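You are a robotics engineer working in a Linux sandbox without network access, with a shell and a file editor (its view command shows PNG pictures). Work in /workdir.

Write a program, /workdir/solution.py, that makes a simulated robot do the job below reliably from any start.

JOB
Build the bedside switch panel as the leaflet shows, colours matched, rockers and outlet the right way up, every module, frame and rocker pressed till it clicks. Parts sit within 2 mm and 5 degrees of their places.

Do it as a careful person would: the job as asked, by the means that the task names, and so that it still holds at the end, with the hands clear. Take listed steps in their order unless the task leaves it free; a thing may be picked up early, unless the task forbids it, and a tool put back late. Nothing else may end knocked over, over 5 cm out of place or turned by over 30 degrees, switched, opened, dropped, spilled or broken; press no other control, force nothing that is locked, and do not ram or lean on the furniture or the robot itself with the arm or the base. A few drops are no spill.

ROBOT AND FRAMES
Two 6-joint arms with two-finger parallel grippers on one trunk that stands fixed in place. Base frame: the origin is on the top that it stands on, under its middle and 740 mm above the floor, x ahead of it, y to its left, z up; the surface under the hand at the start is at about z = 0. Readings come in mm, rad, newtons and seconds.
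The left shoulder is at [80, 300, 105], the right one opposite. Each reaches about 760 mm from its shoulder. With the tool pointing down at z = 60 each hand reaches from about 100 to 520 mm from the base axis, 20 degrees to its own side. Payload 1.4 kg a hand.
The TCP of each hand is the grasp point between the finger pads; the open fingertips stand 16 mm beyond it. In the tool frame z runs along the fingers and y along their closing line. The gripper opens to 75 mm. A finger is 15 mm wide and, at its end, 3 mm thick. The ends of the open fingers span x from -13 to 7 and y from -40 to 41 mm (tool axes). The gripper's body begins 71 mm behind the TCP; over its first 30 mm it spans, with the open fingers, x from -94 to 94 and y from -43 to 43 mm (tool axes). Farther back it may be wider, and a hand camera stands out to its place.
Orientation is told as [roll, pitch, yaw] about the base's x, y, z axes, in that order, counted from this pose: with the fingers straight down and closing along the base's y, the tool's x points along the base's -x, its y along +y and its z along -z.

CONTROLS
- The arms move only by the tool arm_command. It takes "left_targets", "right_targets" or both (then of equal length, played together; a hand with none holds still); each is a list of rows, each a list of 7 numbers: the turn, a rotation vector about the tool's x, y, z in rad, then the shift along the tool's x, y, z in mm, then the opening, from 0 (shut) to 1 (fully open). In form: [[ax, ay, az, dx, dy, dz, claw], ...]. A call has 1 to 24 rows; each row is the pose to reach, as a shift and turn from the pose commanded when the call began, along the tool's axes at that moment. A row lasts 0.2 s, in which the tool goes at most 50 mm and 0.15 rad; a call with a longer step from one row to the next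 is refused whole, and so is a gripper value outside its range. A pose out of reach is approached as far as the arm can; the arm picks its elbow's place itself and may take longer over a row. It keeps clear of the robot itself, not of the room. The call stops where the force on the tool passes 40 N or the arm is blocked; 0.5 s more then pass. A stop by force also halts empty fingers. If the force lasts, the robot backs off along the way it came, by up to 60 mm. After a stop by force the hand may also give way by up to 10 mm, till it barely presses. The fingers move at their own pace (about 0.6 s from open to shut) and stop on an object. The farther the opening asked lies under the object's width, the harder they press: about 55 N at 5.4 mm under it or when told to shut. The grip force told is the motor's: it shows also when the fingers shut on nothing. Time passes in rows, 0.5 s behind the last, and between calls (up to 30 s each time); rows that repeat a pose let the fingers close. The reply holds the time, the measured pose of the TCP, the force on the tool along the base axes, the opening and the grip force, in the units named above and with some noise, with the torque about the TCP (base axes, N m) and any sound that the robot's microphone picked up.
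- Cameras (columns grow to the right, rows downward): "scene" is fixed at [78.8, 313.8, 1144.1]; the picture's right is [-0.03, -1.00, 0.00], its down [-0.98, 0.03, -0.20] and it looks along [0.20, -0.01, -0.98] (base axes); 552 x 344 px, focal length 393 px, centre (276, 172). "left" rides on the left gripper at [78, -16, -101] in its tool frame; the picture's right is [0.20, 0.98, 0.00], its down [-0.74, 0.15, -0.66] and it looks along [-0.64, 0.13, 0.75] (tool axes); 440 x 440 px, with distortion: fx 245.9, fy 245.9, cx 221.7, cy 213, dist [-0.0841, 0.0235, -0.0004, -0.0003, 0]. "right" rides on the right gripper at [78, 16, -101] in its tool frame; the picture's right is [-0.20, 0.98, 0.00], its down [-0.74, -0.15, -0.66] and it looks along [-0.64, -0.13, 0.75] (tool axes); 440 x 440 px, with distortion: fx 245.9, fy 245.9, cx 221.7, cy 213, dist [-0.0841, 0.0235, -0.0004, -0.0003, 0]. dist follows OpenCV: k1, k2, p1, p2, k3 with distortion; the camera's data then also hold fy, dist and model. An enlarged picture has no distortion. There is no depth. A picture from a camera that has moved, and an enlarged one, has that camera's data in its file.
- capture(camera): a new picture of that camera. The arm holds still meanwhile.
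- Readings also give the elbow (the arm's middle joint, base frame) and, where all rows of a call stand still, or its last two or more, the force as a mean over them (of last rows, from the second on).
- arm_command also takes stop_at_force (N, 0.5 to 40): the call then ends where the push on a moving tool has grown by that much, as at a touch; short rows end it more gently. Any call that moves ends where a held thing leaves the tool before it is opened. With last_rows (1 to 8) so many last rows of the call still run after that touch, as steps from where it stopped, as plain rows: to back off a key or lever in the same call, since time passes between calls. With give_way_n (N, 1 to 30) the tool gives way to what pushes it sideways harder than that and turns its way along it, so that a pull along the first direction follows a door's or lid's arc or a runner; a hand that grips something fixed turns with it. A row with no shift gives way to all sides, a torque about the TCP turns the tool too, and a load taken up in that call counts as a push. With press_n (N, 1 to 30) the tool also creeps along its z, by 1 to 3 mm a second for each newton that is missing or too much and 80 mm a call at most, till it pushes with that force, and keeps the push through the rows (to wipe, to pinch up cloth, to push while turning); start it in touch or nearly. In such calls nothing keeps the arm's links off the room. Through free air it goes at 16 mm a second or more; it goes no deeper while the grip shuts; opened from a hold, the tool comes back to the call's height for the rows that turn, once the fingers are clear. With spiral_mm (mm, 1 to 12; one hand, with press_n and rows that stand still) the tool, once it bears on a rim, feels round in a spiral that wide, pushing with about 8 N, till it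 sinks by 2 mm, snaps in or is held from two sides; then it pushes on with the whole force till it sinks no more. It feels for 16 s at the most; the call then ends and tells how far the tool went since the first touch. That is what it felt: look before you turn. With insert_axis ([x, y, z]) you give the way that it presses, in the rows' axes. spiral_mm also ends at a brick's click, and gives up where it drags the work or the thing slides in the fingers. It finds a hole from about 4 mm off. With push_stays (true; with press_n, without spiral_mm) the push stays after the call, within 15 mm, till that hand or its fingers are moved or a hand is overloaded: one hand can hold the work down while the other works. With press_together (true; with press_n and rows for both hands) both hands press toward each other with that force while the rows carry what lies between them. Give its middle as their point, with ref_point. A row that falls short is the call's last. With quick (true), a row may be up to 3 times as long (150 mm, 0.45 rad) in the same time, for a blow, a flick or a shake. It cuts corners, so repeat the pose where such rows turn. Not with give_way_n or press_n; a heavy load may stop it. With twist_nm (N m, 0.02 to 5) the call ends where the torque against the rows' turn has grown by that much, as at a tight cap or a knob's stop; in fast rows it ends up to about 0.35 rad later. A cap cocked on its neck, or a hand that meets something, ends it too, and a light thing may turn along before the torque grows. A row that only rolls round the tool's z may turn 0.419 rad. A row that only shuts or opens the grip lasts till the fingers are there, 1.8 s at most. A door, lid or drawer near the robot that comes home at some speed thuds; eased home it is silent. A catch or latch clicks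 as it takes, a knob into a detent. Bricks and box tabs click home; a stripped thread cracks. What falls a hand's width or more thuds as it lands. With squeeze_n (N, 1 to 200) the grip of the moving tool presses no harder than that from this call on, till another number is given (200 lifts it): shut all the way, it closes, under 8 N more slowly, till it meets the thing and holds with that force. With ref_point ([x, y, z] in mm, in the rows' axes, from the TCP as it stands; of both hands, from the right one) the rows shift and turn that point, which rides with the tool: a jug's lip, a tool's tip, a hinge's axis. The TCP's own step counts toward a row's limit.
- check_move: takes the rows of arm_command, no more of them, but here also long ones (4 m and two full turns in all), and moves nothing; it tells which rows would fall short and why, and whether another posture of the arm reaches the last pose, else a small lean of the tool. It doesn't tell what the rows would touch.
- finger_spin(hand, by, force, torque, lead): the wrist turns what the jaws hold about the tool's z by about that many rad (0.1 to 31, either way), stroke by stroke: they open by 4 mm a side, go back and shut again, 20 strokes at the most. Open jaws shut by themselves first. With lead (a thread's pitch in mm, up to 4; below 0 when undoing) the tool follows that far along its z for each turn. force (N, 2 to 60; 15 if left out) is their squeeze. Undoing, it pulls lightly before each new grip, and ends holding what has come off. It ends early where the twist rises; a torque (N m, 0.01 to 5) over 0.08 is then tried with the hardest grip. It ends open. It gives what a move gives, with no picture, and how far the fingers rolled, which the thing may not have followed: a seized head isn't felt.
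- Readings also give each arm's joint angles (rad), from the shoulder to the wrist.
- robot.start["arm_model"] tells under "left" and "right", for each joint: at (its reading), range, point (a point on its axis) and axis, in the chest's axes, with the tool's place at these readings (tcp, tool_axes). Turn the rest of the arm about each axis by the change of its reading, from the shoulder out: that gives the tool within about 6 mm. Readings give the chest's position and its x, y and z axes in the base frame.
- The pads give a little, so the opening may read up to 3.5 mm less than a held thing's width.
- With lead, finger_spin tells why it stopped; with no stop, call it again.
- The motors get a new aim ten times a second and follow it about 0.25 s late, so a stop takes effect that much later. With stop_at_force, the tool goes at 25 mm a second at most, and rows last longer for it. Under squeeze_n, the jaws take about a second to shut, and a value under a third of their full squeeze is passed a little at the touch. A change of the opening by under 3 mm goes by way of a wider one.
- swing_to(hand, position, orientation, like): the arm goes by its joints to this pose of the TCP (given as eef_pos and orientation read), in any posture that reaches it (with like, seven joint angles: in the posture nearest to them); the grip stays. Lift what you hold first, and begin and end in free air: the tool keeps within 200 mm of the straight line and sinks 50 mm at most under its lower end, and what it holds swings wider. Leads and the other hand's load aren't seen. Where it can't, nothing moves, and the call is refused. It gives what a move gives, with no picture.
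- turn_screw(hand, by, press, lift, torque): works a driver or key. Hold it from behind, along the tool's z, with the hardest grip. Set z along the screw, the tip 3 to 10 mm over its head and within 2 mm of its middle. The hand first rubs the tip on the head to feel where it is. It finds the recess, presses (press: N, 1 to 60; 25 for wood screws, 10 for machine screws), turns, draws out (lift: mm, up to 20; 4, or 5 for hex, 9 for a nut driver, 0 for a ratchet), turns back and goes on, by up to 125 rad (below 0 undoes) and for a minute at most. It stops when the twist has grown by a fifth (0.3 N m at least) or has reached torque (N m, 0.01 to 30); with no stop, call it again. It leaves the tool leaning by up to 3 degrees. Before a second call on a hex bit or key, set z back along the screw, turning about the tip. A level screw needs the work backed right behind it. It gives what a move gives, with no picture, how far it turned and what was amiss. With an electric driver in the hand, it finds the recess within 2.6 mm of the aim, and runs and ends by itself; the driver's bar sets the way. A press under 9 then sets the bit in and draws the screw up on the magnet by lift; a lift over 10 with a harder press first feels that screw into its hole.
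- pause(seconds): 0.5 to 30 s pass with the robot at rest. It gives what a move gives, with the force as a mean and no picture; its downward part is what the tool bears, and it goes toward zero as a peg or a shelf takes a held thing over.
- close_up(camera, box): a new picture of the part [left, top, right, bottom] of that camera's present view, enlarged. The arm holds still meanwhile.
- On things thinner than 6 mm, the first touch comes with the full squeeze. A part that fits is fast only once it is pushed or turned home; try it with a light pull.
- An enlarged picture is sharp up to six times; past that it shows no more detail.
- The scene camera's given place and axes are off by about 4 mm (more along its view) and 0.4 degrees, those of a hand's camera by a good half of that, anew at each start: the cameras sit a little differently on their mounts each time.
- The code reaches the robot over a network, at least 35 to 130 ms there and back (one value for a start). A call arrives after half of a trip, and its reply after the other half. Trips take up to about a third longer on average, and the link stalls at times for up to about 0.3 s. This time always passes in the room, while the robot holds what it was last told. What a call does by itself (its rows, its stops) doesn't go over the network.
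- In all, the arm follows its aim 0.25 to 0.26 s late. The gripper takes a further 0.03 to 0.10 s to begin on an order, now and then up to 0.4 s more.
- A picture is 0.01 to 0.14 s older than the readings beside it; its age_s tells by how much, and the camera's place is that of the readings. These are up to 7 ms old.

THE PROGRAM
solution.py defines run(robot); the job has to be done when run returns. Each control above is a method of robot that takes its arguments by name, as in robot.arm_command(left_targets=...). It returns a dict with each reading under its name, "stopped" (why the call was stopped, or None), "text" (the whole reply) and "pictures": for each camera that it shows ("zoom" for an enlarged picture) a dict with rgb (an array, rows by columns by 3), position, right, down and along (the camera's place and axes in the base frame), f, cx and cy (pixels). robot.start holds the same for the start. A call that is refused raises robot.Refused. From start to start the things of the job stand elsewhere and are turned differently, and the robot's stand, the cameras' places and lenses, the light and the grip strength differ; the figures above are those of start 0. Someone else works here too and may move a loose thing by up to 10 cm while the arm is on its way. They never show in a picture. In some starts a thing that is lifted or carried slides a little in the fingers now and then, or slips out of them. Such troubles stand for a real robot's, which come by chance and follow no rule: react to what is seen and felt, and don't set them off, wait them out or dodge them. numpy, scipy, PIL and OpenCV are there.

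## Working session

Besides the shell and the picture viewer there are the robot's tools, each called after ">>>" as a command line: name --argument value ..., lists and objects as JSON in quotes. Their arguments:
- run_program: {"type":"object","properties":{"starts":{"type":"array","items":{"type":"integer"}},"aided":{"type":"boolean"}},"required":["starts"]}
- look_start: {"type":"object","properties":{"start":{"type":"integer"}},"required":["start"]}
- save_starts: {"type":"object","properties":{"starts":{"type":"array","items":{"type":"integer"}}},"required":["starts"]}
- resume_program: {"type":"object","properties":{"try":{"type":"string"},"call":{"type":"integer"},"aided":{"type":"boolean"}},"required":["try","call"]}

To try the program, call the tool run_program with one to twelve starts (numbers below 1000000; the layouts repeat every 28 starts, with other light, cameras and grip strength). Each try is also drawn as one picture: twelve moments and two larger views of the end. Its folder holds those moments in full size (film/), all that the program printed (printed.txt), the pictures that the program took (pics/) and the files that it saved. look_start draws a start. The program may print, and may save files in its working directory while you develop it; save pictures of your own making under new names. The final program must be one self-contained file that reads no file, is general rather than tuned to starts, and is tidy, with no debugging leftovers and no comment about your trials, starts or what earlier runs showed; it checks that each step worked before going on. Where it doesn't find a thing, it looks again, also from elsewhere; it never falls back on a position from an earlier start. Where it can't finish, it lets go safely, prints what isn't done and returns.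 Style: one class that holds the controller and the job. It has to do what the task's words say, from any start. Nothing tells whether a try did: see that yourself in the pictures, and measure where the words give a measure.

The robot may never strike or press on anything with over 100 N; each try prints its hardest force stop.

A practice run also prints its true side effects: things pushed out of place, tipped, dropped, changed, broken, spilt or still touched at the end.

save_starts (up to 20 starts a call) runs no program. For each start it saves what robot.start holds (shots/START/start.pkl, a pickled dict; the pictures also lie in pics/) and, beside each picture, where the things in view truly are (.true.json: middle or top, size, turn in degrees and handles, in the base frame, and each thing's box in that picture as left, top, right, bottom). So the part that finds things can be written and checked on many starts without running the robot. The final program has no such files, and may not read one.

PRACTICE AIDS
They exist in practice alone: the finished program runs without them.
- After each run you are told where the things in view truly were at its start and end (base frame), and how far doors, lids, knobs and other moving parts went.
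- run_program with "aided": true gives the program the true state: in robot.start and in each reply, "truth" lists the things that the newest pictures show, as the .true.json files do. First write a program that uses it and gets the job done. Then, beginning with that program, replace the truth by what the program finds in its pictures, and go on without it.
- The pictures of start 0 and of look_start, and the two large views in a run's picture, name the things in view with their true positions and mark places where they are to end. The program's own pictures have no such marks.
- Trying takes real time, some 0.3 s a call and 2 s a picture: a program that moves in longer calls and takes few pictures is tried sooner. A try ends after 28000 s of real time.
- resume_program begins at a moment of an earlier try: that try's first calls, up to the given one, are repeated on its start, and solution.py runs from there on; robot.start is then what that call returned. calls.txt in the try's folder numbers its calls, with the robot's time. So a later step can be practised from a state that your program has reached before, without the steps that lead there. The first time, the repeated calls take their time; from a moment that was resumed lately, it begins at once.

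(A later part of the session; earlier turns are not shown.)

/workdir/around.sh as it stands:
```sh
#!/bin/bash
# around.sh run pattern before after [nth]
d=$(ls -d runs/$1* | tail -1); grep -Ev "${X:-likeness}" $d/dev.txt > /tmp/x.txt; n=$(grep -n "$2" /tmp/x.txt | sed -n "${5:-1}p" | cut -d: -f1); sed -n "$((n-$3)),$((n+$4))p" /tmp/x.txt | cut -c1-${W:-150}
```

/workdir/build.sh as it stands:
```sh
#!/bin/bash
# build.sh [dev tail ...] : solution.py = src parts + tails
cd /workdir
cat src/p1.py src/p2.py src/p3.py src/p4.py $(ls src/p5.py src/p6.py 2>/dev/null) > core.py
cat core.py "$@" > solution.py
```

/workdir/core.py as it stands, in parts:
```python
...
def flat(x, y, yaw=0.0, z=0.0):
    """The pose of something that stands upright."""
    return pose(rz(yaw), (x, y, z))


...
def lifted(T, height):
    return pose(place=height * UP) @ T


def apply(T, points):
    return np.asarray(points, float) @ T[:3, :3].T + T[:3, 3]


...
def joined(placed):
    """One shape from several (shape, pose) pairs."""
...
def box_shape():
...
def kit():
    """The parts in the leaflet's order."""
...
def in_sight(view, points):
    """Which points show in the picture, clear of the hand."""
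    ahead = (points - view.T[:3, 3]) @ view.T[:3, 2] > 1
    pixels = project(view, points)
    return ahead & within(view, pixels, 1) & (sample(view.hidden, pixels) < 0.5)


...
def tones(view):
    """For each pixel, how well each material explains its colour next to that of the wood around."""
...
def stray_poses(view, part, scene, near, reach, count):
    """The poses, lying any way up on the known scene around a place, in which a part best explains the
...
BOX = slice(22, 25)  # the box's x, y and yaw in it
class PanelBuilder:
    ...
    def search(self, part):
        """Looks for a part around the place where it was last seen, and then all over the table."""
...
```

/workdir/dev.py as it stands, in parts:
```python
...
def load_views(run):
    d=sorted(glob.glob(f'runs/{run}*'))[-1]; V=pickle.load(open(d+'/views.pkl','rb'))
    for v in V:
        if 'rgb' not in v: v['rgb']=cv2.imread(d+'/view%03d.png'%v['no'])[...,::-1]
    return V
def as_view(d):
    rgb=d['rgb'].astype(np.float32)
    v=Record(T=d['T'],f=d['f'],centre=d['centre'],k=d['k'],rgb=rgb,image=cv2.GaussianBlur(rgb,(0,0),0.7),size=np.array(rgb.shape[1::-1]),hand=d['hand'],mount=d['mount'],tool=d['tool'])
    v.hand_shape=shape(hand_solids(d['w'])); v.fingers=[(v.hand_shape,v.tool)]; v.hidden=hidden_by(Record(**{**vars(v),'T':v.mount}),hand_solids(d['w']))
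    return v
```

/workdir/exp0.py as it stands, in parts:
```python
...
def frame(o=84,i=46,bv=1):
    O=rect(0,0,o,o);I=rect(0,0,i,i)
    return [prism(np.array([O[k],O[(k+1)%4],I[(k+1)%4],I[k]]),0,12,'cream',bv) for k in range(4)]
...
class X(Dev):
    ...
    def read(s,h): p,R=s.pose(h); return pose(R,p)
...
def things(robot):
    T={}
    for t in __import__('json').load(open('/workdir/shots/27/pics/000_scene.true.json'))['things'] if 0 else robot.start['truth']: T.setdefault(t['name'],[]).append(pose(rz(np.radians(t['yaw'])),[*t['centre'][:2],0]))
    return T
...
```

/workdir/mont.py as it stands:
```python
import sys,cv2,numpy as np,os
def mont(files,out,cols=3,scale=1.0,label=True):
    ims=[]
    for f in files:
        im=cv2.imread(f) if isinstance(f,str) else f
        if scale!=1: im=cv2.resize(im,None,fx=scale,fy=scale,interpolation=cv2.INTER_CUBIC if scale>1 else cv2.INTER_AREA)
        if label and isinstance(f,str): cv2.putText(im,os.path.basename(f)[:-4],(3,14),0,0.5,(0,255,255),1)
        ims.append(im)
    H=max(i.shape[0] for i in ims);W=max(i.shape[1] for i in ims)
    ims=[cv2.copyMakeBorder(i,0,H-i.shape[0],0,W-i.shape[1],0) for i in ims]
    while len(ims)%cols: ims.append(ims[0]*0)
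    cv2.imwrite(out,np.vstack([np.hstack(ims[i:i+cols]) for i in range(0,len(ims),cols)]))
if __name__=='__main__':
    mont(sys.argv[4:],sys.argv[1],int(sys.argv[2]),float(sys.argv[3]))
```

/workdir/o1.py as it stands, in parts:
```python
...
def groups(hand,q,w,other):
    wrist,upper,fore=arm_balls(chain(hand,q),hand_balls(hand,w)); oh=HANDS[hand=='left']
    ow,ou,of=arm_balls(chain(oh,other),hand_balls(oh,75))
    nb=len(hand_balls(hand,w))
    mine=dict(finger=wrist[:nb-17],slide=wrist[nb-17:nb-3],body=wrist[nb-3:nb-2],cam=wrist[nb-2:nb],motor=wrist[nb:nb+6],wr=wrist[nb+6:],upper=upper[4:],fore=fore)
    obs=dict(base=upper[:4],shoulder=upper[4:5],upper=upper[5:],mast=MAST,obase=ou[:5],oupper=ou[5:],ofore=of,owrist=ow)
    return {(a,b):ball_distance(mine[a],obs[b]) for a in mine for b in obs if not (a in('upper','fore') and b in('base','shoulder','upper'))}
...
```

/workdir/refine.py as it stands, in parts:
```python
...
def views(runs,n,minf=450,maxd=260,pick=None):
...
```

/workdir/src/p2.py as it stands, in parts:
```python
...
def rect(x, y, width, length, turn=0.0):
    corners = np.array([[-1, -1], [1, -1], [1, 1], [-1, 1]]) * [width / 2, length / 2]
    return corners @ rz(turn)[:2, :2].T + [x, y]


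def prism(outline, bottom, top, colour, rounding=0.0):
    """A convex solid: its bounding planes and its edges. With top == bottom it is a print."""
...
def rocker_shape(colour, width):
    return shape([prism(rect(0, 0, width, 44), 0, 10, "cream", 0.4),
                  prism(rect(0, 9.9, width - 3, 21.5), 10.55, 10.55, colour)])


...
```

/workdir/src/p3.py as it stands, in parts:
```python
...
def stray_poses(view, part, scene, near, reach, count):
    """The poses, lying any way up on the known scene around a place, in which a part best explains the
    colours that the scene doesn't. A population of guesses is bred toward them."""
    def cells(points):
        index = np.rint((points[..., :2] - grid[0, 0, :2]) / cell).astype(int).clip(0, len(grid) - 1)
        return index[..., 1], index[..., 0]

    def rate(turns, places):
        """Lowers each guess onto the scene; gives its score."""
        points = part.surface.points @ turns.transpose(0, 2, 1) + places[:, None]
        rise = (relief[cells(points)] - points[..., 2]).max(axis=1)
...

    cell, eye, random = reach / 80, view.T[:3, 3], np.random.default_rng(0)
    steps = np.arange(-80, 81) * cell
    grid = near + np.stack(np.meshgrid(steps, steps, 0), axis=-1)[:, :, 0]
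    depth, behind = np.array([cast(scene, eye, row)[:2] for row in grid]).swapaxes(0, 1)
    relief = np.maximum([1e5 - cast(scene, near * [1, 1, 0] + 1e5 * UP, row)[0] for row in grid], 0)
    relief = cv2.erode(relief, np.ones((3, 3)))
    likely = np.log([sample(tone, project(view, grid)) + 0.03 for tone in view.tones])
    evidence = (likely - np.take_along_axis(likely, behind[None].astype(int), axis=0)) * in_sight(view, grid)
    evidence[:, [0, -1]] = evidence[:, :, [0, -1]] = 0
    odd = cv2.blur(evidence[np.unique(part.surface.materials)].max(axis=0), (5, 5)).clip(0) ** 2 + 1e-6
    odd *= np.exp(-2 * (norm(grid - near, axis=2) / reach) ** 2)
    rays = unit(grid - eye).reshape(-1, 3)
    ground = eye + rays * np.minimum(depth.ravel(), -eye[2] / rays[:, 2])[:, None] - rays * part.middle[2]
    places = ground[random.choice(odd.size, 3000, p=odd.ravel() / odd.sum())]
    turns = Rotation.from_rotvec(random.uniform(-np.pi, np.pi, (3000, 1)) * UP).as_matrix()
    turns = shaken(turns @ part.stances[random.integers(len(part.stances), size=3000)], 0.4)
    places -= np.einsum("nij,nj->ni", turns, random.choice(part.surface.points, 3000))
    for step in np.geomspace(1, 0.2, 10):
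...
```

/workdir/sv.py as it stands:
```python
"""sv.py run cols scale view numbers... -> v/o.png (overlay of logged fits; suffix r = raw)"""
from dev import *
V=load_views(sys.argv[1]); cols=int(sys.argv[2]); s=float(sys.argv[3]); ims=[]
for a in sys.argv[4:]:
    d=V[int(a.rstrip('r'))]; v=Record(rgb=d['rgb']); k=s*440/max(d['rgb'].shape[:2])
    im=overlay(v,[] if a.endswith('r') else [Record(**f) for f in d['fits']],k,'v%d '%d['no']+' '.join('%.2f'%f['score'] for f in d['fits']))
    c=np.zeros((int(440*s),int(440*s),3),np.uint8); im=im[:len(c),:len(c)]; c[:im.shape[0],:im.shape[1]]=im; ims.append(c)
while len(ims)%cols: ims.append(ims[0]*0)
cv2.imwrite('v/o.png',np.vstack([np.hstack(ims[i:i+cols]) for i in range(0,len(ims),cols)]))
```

```bash
cd /workdir && export OMP_NUM_THREADS=1 && X='likeness' W=150 ./around.sh 025_start41 'take grey rocker' 0 46;  X='likeness' W=150 ./around.sh 025_start47 'take grey rocker' 0 26
```

```text
 487  1185 take grey rocker
 487  1185   way right z [-0.16 -0.62 -0.76] y [ 0.97 -0.25  0.  ] at [ 2.  7. 21.] open 72 effort 31.0 rest 4.7
 489  1191   travelled left [ 0.   -0.45  0.12 -0.15  0.    0.  ] [251. 301. 235.]
 491  1196   travelled right [ 0.32  0.5   0.04 -1.25 -0.11 -0.18] [ 549. -148.   48.]
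 492  1196   look v109 right f 507
 492  1196   fit v109 n492 score 0.50 len 399 step [-8.2  1.3 -4.8] [0.5 0.4 1.2]
 492  1196   recognise grey rocker 1.83 (549 -148 -5 112deg up 1.00) err -5.1 -0.1 1.3deg foot 0 tilt 0
 492  1196   note grey rocker 1.83 (540 -148 0 112deg up 1.00) err -13.9 0.1 1.3deg foot 0 tilt 0
 492  1196 take grey rocker
 492  1196   way right z [-0.16 -0.62 -0.76] y [ 0.97 -0.25  0.  ] at [ 2.  7. 21.] open 72 effort 28.5 rest 7.0
 495  1202   travelled right [ 0.33  0.44  0.12 -1.29 -0.11 -0.18] [ 533. -148.   49.]
 496  1202   look v110 right f 504
 496  1202   fit v110 n492 score 0.50 len 399 step [ 7.9 -0.9 -4.5] [ 0.4  0.4 -0. ]
 496  1202   recognise grey rocker 1.85 (548 -149 -4 112deg up 1.00) err -6.0 -0.9 1.3deg foot 0 tilt 0
 496  1202   note grey rocker 1.85 (539 -149 0 112deg up 1.00) err -15.1 -0.8 1.3deg foot 0 tilt 0
 497  1208   settled miss [-0.5 -0.8  0.4] [-0.2 -0.1 -0. ]
 498  1210   stroke to h 0.0 F 0.8: at [-3.  -1.6 -0.4] [-0.3  0.3 -0.1] force [-1.1, -0.5, -0.1] w 71.6
 499  1212   grip 0 -> 43.2
 499  1212   lose grey rocker [ 547.99 -148.85    0.53]
 500  1214   stroke to h 24.0 F 0.0: at [-0.1 -0.4 20.5] [-0.3  0.3 -0.1] force [0.0, -1.4, -0.7] w 43.2
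 501  1214   look v111 right f 384
 501  1214   fit v111 n492 score 0.51 len 277 step [1.8 1.9 1.9] [ 0.1  0.2 -0.9]
 501  1214   fit v111 n492 score 0.58 len 275 step [10.7  0.7 -0.3] [ 0.4 -0.6 -0.2]
 501  1214   held off [-11.2   0.5   7.5] [-0.3 -1.2  0.3]
 501  1214 deliver right
 501  1214   free_spot right .
 501  1214   put_down right (135 15 -0) (135 15 -0)
 504  1222     travelled right [ 1.26 -0.25  0.89 -1.32  0.21  0.22] [136.  -8.  45.]
 505  1222     look v112 right f 415
 505  1222     fit v112 n492 score 0.56 len 283 step [-1.6  0.9  0.1] [ 0.3 -0.1  0.1]
 505  1222     fit v112 n492 score 0.56 len 283 step [-1.5  1.2  0. ] [ 0.4 -0.1  0.1]
 505  1222     held off [-12.    2.1   8. ] [-0.3 -1.5  0.2]
 506  1226     stroke to h -3.0 F 3.0: at [-0.7 -1.1 -0.1] [ 0.1  0.1 -0.1] force [-0.3, -0.5, 5.1] w 43.2
 507  1227     stroke to h 0.0 F 0.5: at [-0.1  0.8  0.6] [ 0.2 -0.   0.1] force [-0.7, -0.6, 0.0] w 43.2
 508  1228     grip 61.2 -> 61.6
 508  1228 take grey rocker
 508  1228   way left z [ 0.  0. -1.] y [-1.  0.  0.] at [ 0.  0. 20.] open 65 effort 0.7 rest 0.7
 510  1234   travelled right [ 0.   -0.45  0.12 -0.15  0.    0.  ] [ 250. -301.  242.]
 512  1238   travelled left [-1.39  0.27  0.25 -0.59 -0.03 -0.13] [134.  14.  46.]
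 513  1238   look v113 left f 554
 513  1238   fit v113 n492 score 0.68 len 349 step [ 1.4 -5.  -0.1] [-0.3  0.2 -0.3]
 513  1238   recognise grey rocker 2.11 (136 10 -0 180deg up 1.00) err 0.5 -2.2 0.7deg foot 0 tilt 0
 513  1238   note grey rocker 2.11 (136 10 0 180deg up 1.00) err 0.5 -2.1 0.7deg foot 0 tilt 0
 514  1244   settled miss [ 0.3  0.2 -0. ] [ 0. -0. -0.]
 515  1246   stroke to h 0.0 F 0.8: at [ 0.2 -0.   0.9] [-0.3 -0.  -0. ] force [0.0, -0.2, 0.8] w 65.1
 516  1248   grip 0 -> 43.5
 516  1248   lose grey rocker [136.47   9.8    4.87]
 786  1882 take grey rocker
 786  1882   way right z [ 0.25  0.46 -0.85] y [-0.88  0.48  0.  ] at [-3. -5. 21.] open 75 effort 10.3 rest 4.0
 788  1887   travelled left [ 0.   -0.45  0.12 -0.15  0.    0.  ] [248. 300. 251.]
 790  1890   travelled right [ 0.02  0.32  0.24 -1.12  0.01  0.08] [ 490. -296.   48.]
 791  1890   look v173 right f 520
 791  1890   fit v173 n492 score 0.47 len 399 step [-4.1 -2.2 -3.1] [ 0.2 -0.1 -0.7]
 791  1890   recognise grey rocker 1.87 (492 -297 -3 -59deg up 1.00) err -3.3 -0.3 0.2deg foot 0 tilt 0
 791  1890   note grey rocker 1.87 (487 -297 0 -59deg up 1.00) err -7.8 0.2 0.2deg foot 0 tilt 0
 792  1896   settled miss [-1.2 -0.  -0.5] [ 0.2 -0.  -0.2]
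 793  1898   stroke to h 0.0 F 0.8: at [-3.6  0.5 -0.5] [ 0.2  0.5 -0. ] force [0.1, 0.1, 0.7] w 74.9
 794  1900   grip 0 -> 43.2
 794  1900   lose grey rocker [ 491.66 -297.32    1.9 ]
 795  1902   stroke to h 24.0 F 0.0: at [-1.2 -0.  20.9] [ 0.2  0.2 -0.2] force [0.1, 0.2, -2.0] w 43.2
 796  1902   look v174 right f 389
 796  1902   fit v174 n492 score 0.27 len 258 step [-1.8  1.5 -2.5] [ 0.4 -0.3 -0.4]
 796  1902   fit v174 n492 score 0.55 len 251 step [20.7  2.8 -1.7] [ 0.7  1.9 -0.7]
 796  1902   held off [-19.5   1.4  13.4] [-0.2  1.6  0.9]
 796  1902 deliver right
 796  1902   insert right (43 0 60)
 798  1907     travelled right [ 1.06  0.07  0.29 -0.69 -0.5  -0.88] [269. -28. 101.]
 799  1907     look v175 right f 446
 799  1907     fit v175 n492 score 0.52 len 253 step [ 0.8 -0.5  0. ] [ 0.1 -1.1  0.4]
 799  1907     fit v175 n492 score 0.53 len 255 step [ 1.2 -0.5 -0.1] [ 0.1 -1.2  0.6]
 799  1907     held off [-20.2   0.9  13.8] [-0.4  0.5  0.6]
 799  1907     fit v175 n22154 score 0.49 len 1466 step [ 0.1 -0.3 -1.4] [-0.1  0.2 -0.2]
 799  1907     box (299 17 0 -88deg up 1.00) err 1.8 0.8 -0.4deg foot 0 tilt 0 errs [-0.7  0.  -0.  -0.   0.9 -2.4  0.   0.3] [ 0. -1. -1.]
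 799  1907     line_up right (43 0 60) (299 17 -1)
```

```bash
cd /workdir && head -30 t1.py t2.py t3.py | cut -c1-200; grep -h "hunt v" runs/025*/dev.txt | wc -l; python3 - <<'E'
import pickle
V=pickle.load(open('/workdir/runs/025_start45/views.pkl','rb')); d=V[102]; print(d.keys()); print(d['truth']['red rocker'], d['frames'][:1])
E
```

```text
==> t1.py <==
from dev import *
from mont import mont
parts={p.name:p for p in kit()}; stats={}; ims=[]
for s in (28,29,31,34):
    d=pickle.load(open(f'runs/016_start{s}/log.pkl','rb')); L=layout(s)
    for e in d['log']:
        if 'dist' not in e['pic']: continue
        v=make_view(e['pic'],camera_pose(e['pic'])); F=[(finger_shape(e['w']),chain(e['h'],e['q']).tool)]
        allm=joined([(box_shape() if n=='box' else parts[n].shape,T) for n,T in L.items() if n!='box'])
        c=flat(*v.T[:2,3]); allm=joined([(allm,inv(c))]); r=fit(v,allm,c,spread(c,6,.04,v.T[:3,3]+[0,0,80]),F,limit=400,rounds=4)
        ims.append(overlay(v,[r],.6,'%d %.2f'%(s,r.score))); print(s,round(r.score,2),gap(c,r.T))
        if r.score<.45: continue
        for n,T in L.items():
            if n=='box': m=box_shape(); g=np.mgrid[-188:189:3,-58:59:3].reshape(2,-1).T
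            else: m=parts[n].shape; w,l=np.array(parts[n].size[:2])/2-2; g=np.mgrid[-w:w:2,-l:l:2].reshape(2,-1).T
            dep,mat,_=cast(m,np.array([0,0,50000.]),np.c_[g,np.zeros(len(g))]); P=np.c_[g,50000-dep]; ok=mat>0
            T=r.T@inv(c)@T; P=apply(T,P[ok]); mat=mat[ok]; u=project(v,P)
            vis=within(v,u,5)&(u[:,1]<290)&(cast(joined([(finger_shape(e['w']+d_),F[0][1]) for d_ in (-8,0,10,20)]),v.T[:3,3],P)[0]>1e5)
            if vis.mean()<(.2 if n=='box' else .99): continue
            a=np.linspace(0,6.28,40); ring=apply(T,np.c_[np.cos(a)*(200 if n=='box' else 60 if 'frame' in n else 40),np.sin(a)*(85 if n=='box' else 60 if 'frame' in n else 40),0*a])
            W=np.log(sample(v.image,project(v,ring))+8); W=W[(W[:,0]-W[:,1]>.25)]
            if len(W)<5: continue
            W=np.median(W,0); col=np.log(sample(v.image,u)+8)-W
            stats.setdefault('woodabs',[]).append([W[0]-W[1],W[2]-W[1],W.mean()])
            for k in set(mat[vis]):
                x=np.median(col[vis&(mat==k)],0); stats.setdefault(MATERIALS[k]+' '+n.split()[-1].strip('1234'),[]).append([x[0]-x[1],x[2]-x[1],x.mean()])
mont(ims,'v/m.png',5)
for k in sorted(stats): x=np.array(stats[k]); print(k.ljust(15),len(x),x.mean(0),x.std(0),x.min(0),x.max(0))
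D=LOG_COLOURS-LOG_COLOURS[0]
for m,x in zip(MATERIALS,D): print(m,np.array([x[0]-x[1],x[2]-x[1],x.mean()]))

==> t2.py <==
from dev import *
from mont import mont
parts={p.name:p for p in kit() if p.name not in('frame 2','frame 3','frame 4')}; ims=[]
SK={n:skin(p.shape,p.size,1.5 if n=='outlet' else 2) for n,p in parts.items()}; SB=skin(box_shape(),BOX_SIZE,3,.05)
res={}
for s in (28,29,31,34):
    d=pickle.load(open(f'runs/016_start{s}/log.pkl','rb')); L=layout(s)
    for e in d['log']:
        if 'dist' not in e['pic']: continue
        t=time.time()
        v=make_view(e['pic'],camera_pose(e['pic'])); T=chain(e['h'],e['q']).tool
        rings=finger_edges(e['w'])
        v.hidden=hidden_by(v,[apply(T,np.r_[r.reshape(-1,3),r[3]+[0,9*sg,0]]) for r,sg in zip(rings,(-1,1))]+[apply(T,[(x,y,z) for x in(-85,10) for y in(-70,70) for z in (-62,-110)])])
        v.tones=tones(v); t1=time.time()-t
        cl=np.array(list(COLOURS.values()))[v.tones.argmax(0)]*(1-.6*v.hidden[...,None]); ims.append(cl[...,::-1].astype(np.uint8))
        c=candidates(v,SB,6,np.arange(-np.pi,0,.09),2); t2=time.time()-t
        print(s,'box',[('%.2f'%a,gap(L['box'],b)[[0,1,5]]) for a,b in c])
        for n,p in parts.items():
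            c=candidates(v,SK[n],3 if p.kind!='frame' else 4,np.arange(0,2*np.pi/len(p.turns),np.pi/12),5 if p.kind=='frame' else 2)
            tr=[T for m,T in L.items() if m==n or m[:5]==n[:5]=='frame']
            if not tr: continue
            hit=[min(norm(gap(T,b)[:2]) for T in tr)<38 for a,b in c]
            vis=[in_sight(v,apply(T,[(x,y,10) for x in(-25,25) for y in(-25,25)])).all() for T in tr]
            r=res.setdefault(n,[[],[],0])
            for h,(a,b) in zip(hit,c): r[0 if h else 1].append(a)
            r[2]+=sum(vis)
print(t1,t2,time.time()-t)
for n,(a,b,k) in res.items(): print(n,k,'true',np.sort(a)[::-1][:k+2][-12:],'false',np.sort(b)[::-1][:6])
mont(ims[:12],'v/m.png',4,.8)

==> t3.py <==
from dev import *
from mont import mont
parts={p.name:p for p in kit() if p.name in('frame 1','outlet','grey module','grey rocker','green module','red rocker')}; ims={}
SK={n:skin(p.shape,p.size,1.5 if n=='outlet' else 2) for n,p in parts.items()}
for s in (28,29,31,34):
    d=pickle.load(open(f'runs/016_start{s}/log.pkl','rb')); L=layout(s)
    for e in d['log']:
        if 'dist' not in e['pic']: continue
        v=make_view(e['pic'],camera_pose(e['pic'])); T=chain(e['h'],e['q']).tool
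        rings=finger_edges(e['w'])
        v.hidden=hidden_by(v,[apply(T,np.r_[r.reshape(-1,3),r[3]+[0,9*sg,0]]) for r,sg in zip(rings,(-1,1))]+[apply(T,[(x,y,z) for x in(-85,10) for y in(-70,70) for z in (-62,-110)])])
        v.tones=tones(v)
        for n,p in parts.items():
            c=candidates(v,SK[n],3 if p.kind!='frame' else 4,np.arange(0,2*np.pi/len(p.turns),np.pi/12),5 if p.kind=='frame' else 2)
            tr=[T for m,T in L.items() if m==n or m[:5]==n[:5]=='frame']
            for a,b in c:
                if not tr: continue
                hit=min(norm(gap(T,b)[:2]) for T in tr)<38
                g=np.mgrid[-60:60,-60:60].T; P=apply(b,np.dstack([g,np.full((120,120),p.face)]))
                im=sample(v.rgb,project(v,P))[...,::-1].astype(np.uint8).copy(); cv2.putText(im,'%.2f'%a,(2,14),0,.5,(0,255,0) if hit else (0,0,255),2)
                ims.setdefault(n,[]).append((a,hit,im))
rows=[]
for n,l in ims.items():
    l.sort(key=lambda x:-x[0]); f=[x[2] for x in l if not x[1]][:8]; t=[x[2] for x in l if x[1]][-3:]
    rows+=f+t+[f[0]*0]*(11-len(f)-len(t))
mont(rows,'v/m.png',11)
182
dict_keys(['no', 'call', 'hand', 'q', 'w', 'f', 'centre', 'k', 'T', 'mount', 'tool', 'fits', 'truth', 'frames', 'state', 'doubt', 'load', 'held', 'seated'])
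{'name': 'do-not-disturb rocker', 'centre': [428.0, -126.0, 5.0], 'size': [22.0, 44.0, 10.0], 'yaw': 167.0, 'tilt': 0, 'foot_top_z': [0.0, 10.0]} [{'name': 'cover frame', 'centre': [289.0, 114.0, 58.0], 'size': [84.0, 84.0, 12.0], 'yaw': -19.0, 'tilt': 0, 'foot_top_z': [52.0, 64.0]}]
```

```bash
cd /workdir && cat > h1.py <<'E'
"""offline benchmark of stray_poses on logged hunts"""
from dev import *
import re, multiprocessing as mp
PARTS={p.name:p for p in kit()}; BARE=box_shape()
def cases(run):
    out=[]
    for f in sorted(glob.glob(f'runs/{run}*/dev.txt')):
        L=open(f).read().split('\n'); V=None
        for i,l in enumerate(L):
            m=re.search(r'hunt v(\d+) (.*?) \[(.*)\] (\d+)',l)
            if not m: continue
            V=V or load_views(f[5:-8]); d=V[int(m[1])]; name=m[2]; near=np.array(m[3].split(),float)
            later=V[min(int(m[1])+1,len(V)-1)]
            if name.startswith('frame'):
                n=next((re.search(r'note frame.*?\((\S+) (\S+)',x) for x in L[i:] if 'note '+name in x),None)
                if not n: continue
                t=min(d['frames'],key=lambda t:norm(np.array(t['centre'][:2])-np.array(n.groups(),float)))
                if norm(np.array(t['centre'][:2])-np.array(n.groups(),float))>15: continue
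            else: t=d['truth'][name]
            out.append((f[5:-8],d,name,near,int(m[4]),t))
    return out
def scene_of(d,name,t,near,reach):
    box=flat(*d['state'][BOX]); things=[(BARE,lifted(box,-100))]
    for n,u in list(d['truth'].items())+[('frame 1',u) for u in d['frames']]:
        if n=='box' or u is t or u['tilt']>3 or u['foot_top_z'][0]>3 or norm(np.array(u['centre'][:2])-near[:2])>1.5*reach+40: continue
        things.append((PARTS[n].shape,flat(*u['centre'][:2],np.radians(u['yaw']))))
    things.append((joined([(BARE,np.eye(4))]+[(PARTS[n].shape,PARTS[n].seat) for n in d['seated']]),box))
    return joined(things)
def one(c):
    run,d,name,near,reach,t=c; v=as_view(d); p=PARTS[name]; C=np.array(t['centre'])
    if norm(C[:2]-near[:2])>reach*.95 or in_sight(v,C+np.array([[-15,0,0],[15,0,0],[0,15,0],[0,-15,0]])).mean()<.7: return None
    v.tones=tones(v); G=stray_poses(v,p,scene_of(d,name,t,near,reach),near,reach,6)
    e=[norm((apply(g,p.middle)-C)[:2]) for g in G]
    return run,d['no'],name,C,t['tilt'],round(norm(C[:2]-near[:2])),np.round(e)
if __name__=='__main__':
    cs=[c for r in sys.argv[1:] for c in cases(r)]; t0=time.time()
    with mp.Pool(2) as P: R=[r for r in P.map(one,cs) if r]
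    for r in R:
        if r[-1].min()>12: print(*r)
    print(len(R),'first',sum(r[-1][0]<=12 for r in R),'any',sum(r[-1].min()<=12 for r in R),'time %.0f'%(time.time()-t0))
E
export OMP_NUM_THREADS=1; ./build.sh; python3 h1.py 025
```

```text
025_start43 151 green rocker [144. 613.   5.] 180 19 [152. 151. 158. 147. 168. 164.]
025_start44 89 outlet [427. 459.  30.] 0 61 [156. 160. 177. 182. 154. 160.]
025_start44 91 outlet [427. 459.  30.] 0 61 [176. 163. 175. 175. 168. 163.]
025_start44 93 outlet [427. 459.  30.] 0 61 [183. 182. 183. 184. 168. 168.]
025_start44 95 outlet [427. 459.  30.] 0 61 [172. 169. 167. 168. 170. 181.]
025_start44 107 outlet [427. 459.  30.] 0 61 [157. 160. 162. 162. 181. 180.]
025_start44 109 outlet [427. 459.  30.] 0 61 [173. 168. 165. 173. 165. 171.]
025_start44 111 outlet [427. 459.  30.] 0 61 [183. 182. 182. 169. 168. 168.]
025_start44 113 outlet [427. 459.  30.] 0 61 [172. 168. 168. 173. 169. 173.]
025_start44 126 outlet [427. 459.  30.] 0 61 [155. 163. 178. 156. 160. 157.]
025_start44 128 outlet [427. 459.  30.] 0 61 [169. 179. 180. 180. 165. 179.]
025_start44 130 outlet [427. 459.  30.] 0 61 [183. 183. 183. 186. 168. 170.]
025_start44 132 outlet [427. 459.  30.] 0 61 [169. 174. 171. 168. 170. 156.]
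025_start44 145 outlet [427. 459.  30.] 0 61 [161. 159. 157. 162. 161. 181.]
025_start44 147 outlet [427. 459.  30.] 0 61 [173. 172. 165. 178. 166. 162.]
025_start44 149 outlet [427. 459.  30.] 0 61 [183. 182. 183. 183. 172. 169.]
025_start44 151 outlet [427. 459.  30.] 0 61 [171. 169. 168. 169. 132. 150.]
025_start44 163 outlet [427. 459.  30.] 0 61 [163. 155. 163. 156. 156. 160.]
025_start44 165 outlet [427. 459.  30.] 0 61 [175. 166. 160. 172. 154. 175.]
025_start44 167 outlet [427. 459.  30.] 0 61 [180. 182. 181. 180. 167. 165.]
025_start44 169 outlet [427. 459.  30.] 0 61 [174. 170. 170. 167. 168. 168.]
025_start44 181 outlet [427. 459.  30.] 0 61 [156. 157. 174. 177. 178. 179.]
025_start44 183 outlet [427. 459.  30.] 0 61 [172. 178. 171. 172. 162. 173.]
025_start44 185 outlet [427. 459.  30.] 0 61 [171. 169. 173. 168. 181. 182.]
025_start44 187 outlet [427. 459.  30.] 0 61 [183. 184. 186. 183. 170. 167.]
025_start44 201 outlet [427. 459.  30.] 0 61 [132. 132. 163. 142. 177. 158.]
025_start44 203 outlet [427. 459.  30.] 0 61 [171. 176. 179. 173. 157. 178.]
025_start44 205 outlet [427. 459.  30.] 0 61 [184. 183. 182. 187. 169. 170.]
025_start44 207 outlet [427. 459.  30.] 0 61 [171. 173. 168. 171. 181. 167.]
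025_start44 220 outlet [427. 459.  30.] 0 61 [170. 153. 143. 161. 146. 162.]
025_start44 222 outlet [427. 459.  30.] 0 61 [166. 179. 164. 166. 174. 174.]
025_start44 224 outlet [427. 459.  30.] 0 61 [169. 166. 171. 179. 182. 183.]
025_start44 226 outlet [427. 459.  30.] 0 61 [171. 171. 171. 174. 170. 131.]
025_start44 239 outlet [427. 459.  30.] 0 61 [155. 157. 170. 176. 177. 178.]
025_start44 241 outlet [427. 459.  30.] 0 61 [167. 167. 178. 179. 176. 172.]
025_start44 243 outlet [427. 459.  30.] 0 61 [173. 171. 171. 172. 182. 131.]
025_start44 245 outlet [427. 459.  30.] 0 61 [185. 185. 185. 169. 170. 167.]
025_start44 453 frame 3 [356. 708.   6.] 0 7 [49. 40. 87. 92. 53. 93.]
025_start44 455 frame 3 [356. 708.   6.] 0 7 [ 68.  57.  75. 108.  89.  85.]
025_start44 466 frame 3 [356. 707.   6.] 0 6 [ 62.  58.  45.  71. 110.  74.]
025_start45 102 red rocker [ 428. -126.    5.] 0 57 [134. 139. 165. 132. 177. 173.]
025_start48 102 blue rocker [  61. -231.    5.] 180 73 [13. 13. 13. 14. 15. 13.]
156 first 111 any 114 time 315
```

```bash
cd /workdir && python3 - <<'E'
import re
p='src/p3.py'; s=open(p).read()
old='''    evidence = (likely - np.take_along_axis(likely, behind[None].astype(int), axis=0)) * in_sight(view, grid)
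    evidence[:, [0, -1]] = evidence[:, :, [0, -1]] = 0
'''
new='''    evidence = likely - np.take_along_axis(likely, behind[None].astype(int), axis=0)
    hidden, window = np.pad(~in_sight(view, grid[1:-1, 1:-1]), 1, constant_values=True), (int(70 / cell),) * 2
    strange = cv2.dilate(((evidence.max(axis=0) > 1) | hidden).astype(np.float32), np.ones((3, 3)))
    bulky = cv2.dilate((cv2.blur(strange, window) > 0.9).astype(np.uint8), np.ones(window))
    evidence *= ~hidden & (bulky == 0)
'''
assert old in s; s=s.replace(old,new)
s=s.replace('''colours that the scene doesn't. A population of guesses is bred toward them."""''','''colours that the scene doesn't, but for those of bulky things. A population of guesses is bred toward them."""''')
open(p,'w').write(s)
p='src/p2.py'; s=open(p).read()
old='''                  prism(rect(0, 9.9, width - 3, 21.5), 10.55, 10.55, colour)])'''
new='''                  prism(rect(0, 9.9, width - 3, 21.5), 10.55, 10.55, colour),
                  prism(rect(0, 0, 11.3, 24.8), -0.05, -0.05, "white")])'''
assert old in s; s=s.replace(old,new); open(p,'w').write(s)
p='h1.py'; s=open(p).read()
s=s.replace("out.append((f[5:-8]","if not (f[5:-8]=='025_start44' and 113<int(m[1])<250): out.append((f[5:-8]"); open(p,'w').write(s)
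E
export OMP_NUM_THREADS=1; ./build.sh; python3 h1.py 025; python3 sv.py 025_start44 3 1.2 453r 454 455r 466r 467 && cp v/o.png v/o1.png
```

```text
025_start43 45 blue module [514. 719.  11.] 86 12 [14. 17. 18. 21. 30. 25.]
025_start43 53 blue module [522. 723.  11.] 85 10 [13. 13. 21. 29. 16. 29.]
025_start44 267 frame 1 [445. 487.   6.] 0 1 [19. 60. 74. 48. 51. 56.]
025_start44 272 frame 1 [445. 486.   6.] 0 2 [16. 65. 75. 53. 50. 22.]
025_start44 278 frame 1 [433. 472.   6.] 0 16 [71. 59. 62. 64. 85. 51.]
025_start44 356 frame 2 [398. 436.   6.] 0 101 [132. 169. 170. 163. 163. 173.]
025_start44 373 frame 2 [403. 442.   6.] 0 1 [149. 150. 154. 185. 161. 152.]
025_start44 437 frame 2 [367. 708.  10.] 9 2 [13. 20. 26. 18. 34. 31.]
025_start48 102 blue rocker [  61. -231.    5.] 180 73 [35. 36. 33. 34. 31. 30.]
025_start48 112 blue rocker [  61. -231.    5.] 180 6 [154. 154. 157. 162. 167. 163.]
025_start48 116 blue rocker [  61. -231.    5.] 180 7 [157. 160. 165. 161. 152. 170.]
128 first 114 any 117 time 188
```

```bash
cd /workdir && python3 - <<'E'
p='src/p3.py'; s=open(p).read()
a=s.index("    hidden, window = np.pad"); b=s.index("    odd = cv2.blur(")
new='''    hidden = np.pad(~in_sight(view, grid[1:-1, 1:-1]), 1, constant_values=True)
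    strange = cv2.morphologyEx(((evidence.max(axis=0) > 1) | hidden).astype(np.float32), cv2.MORPH_CLOSE, np.ones((3, 3)))
    window = (int((part.size[1] + 30) / cell),) * 2
    bulky = cv2.dilate((cv2.blur(strange, window) > 0.9).astype(np.uint8), np.ones(window))
    evidence *= ~hidden * np.where(bulky, 0.3, 1)
'''
s=s[:a]+new+s[b:]; open(p,'w').write(s)
E
export OMP_NUM_THREADS=1; ./build.sh; python3 h1.py 025
```

```text
025_start44 453 frame 3 [356. 708.   6.] 0 7 [45. 52. 38. 47. 34. 51.]
025_start44 455 frame 3 [356. 708.   6.] 0 7 [60. 64. 72. 75. 51. 64.]
025_start44 466 frame 3 [356. 707.   6.] 0 6 [58. 27. 44. 30. 73. 64.]
025_start48 102 blue rocker [  61. -231.    5.] 180 73 [25. 21. 15. 16. 13. 15.]
128 first 121 any 124 time 176
```

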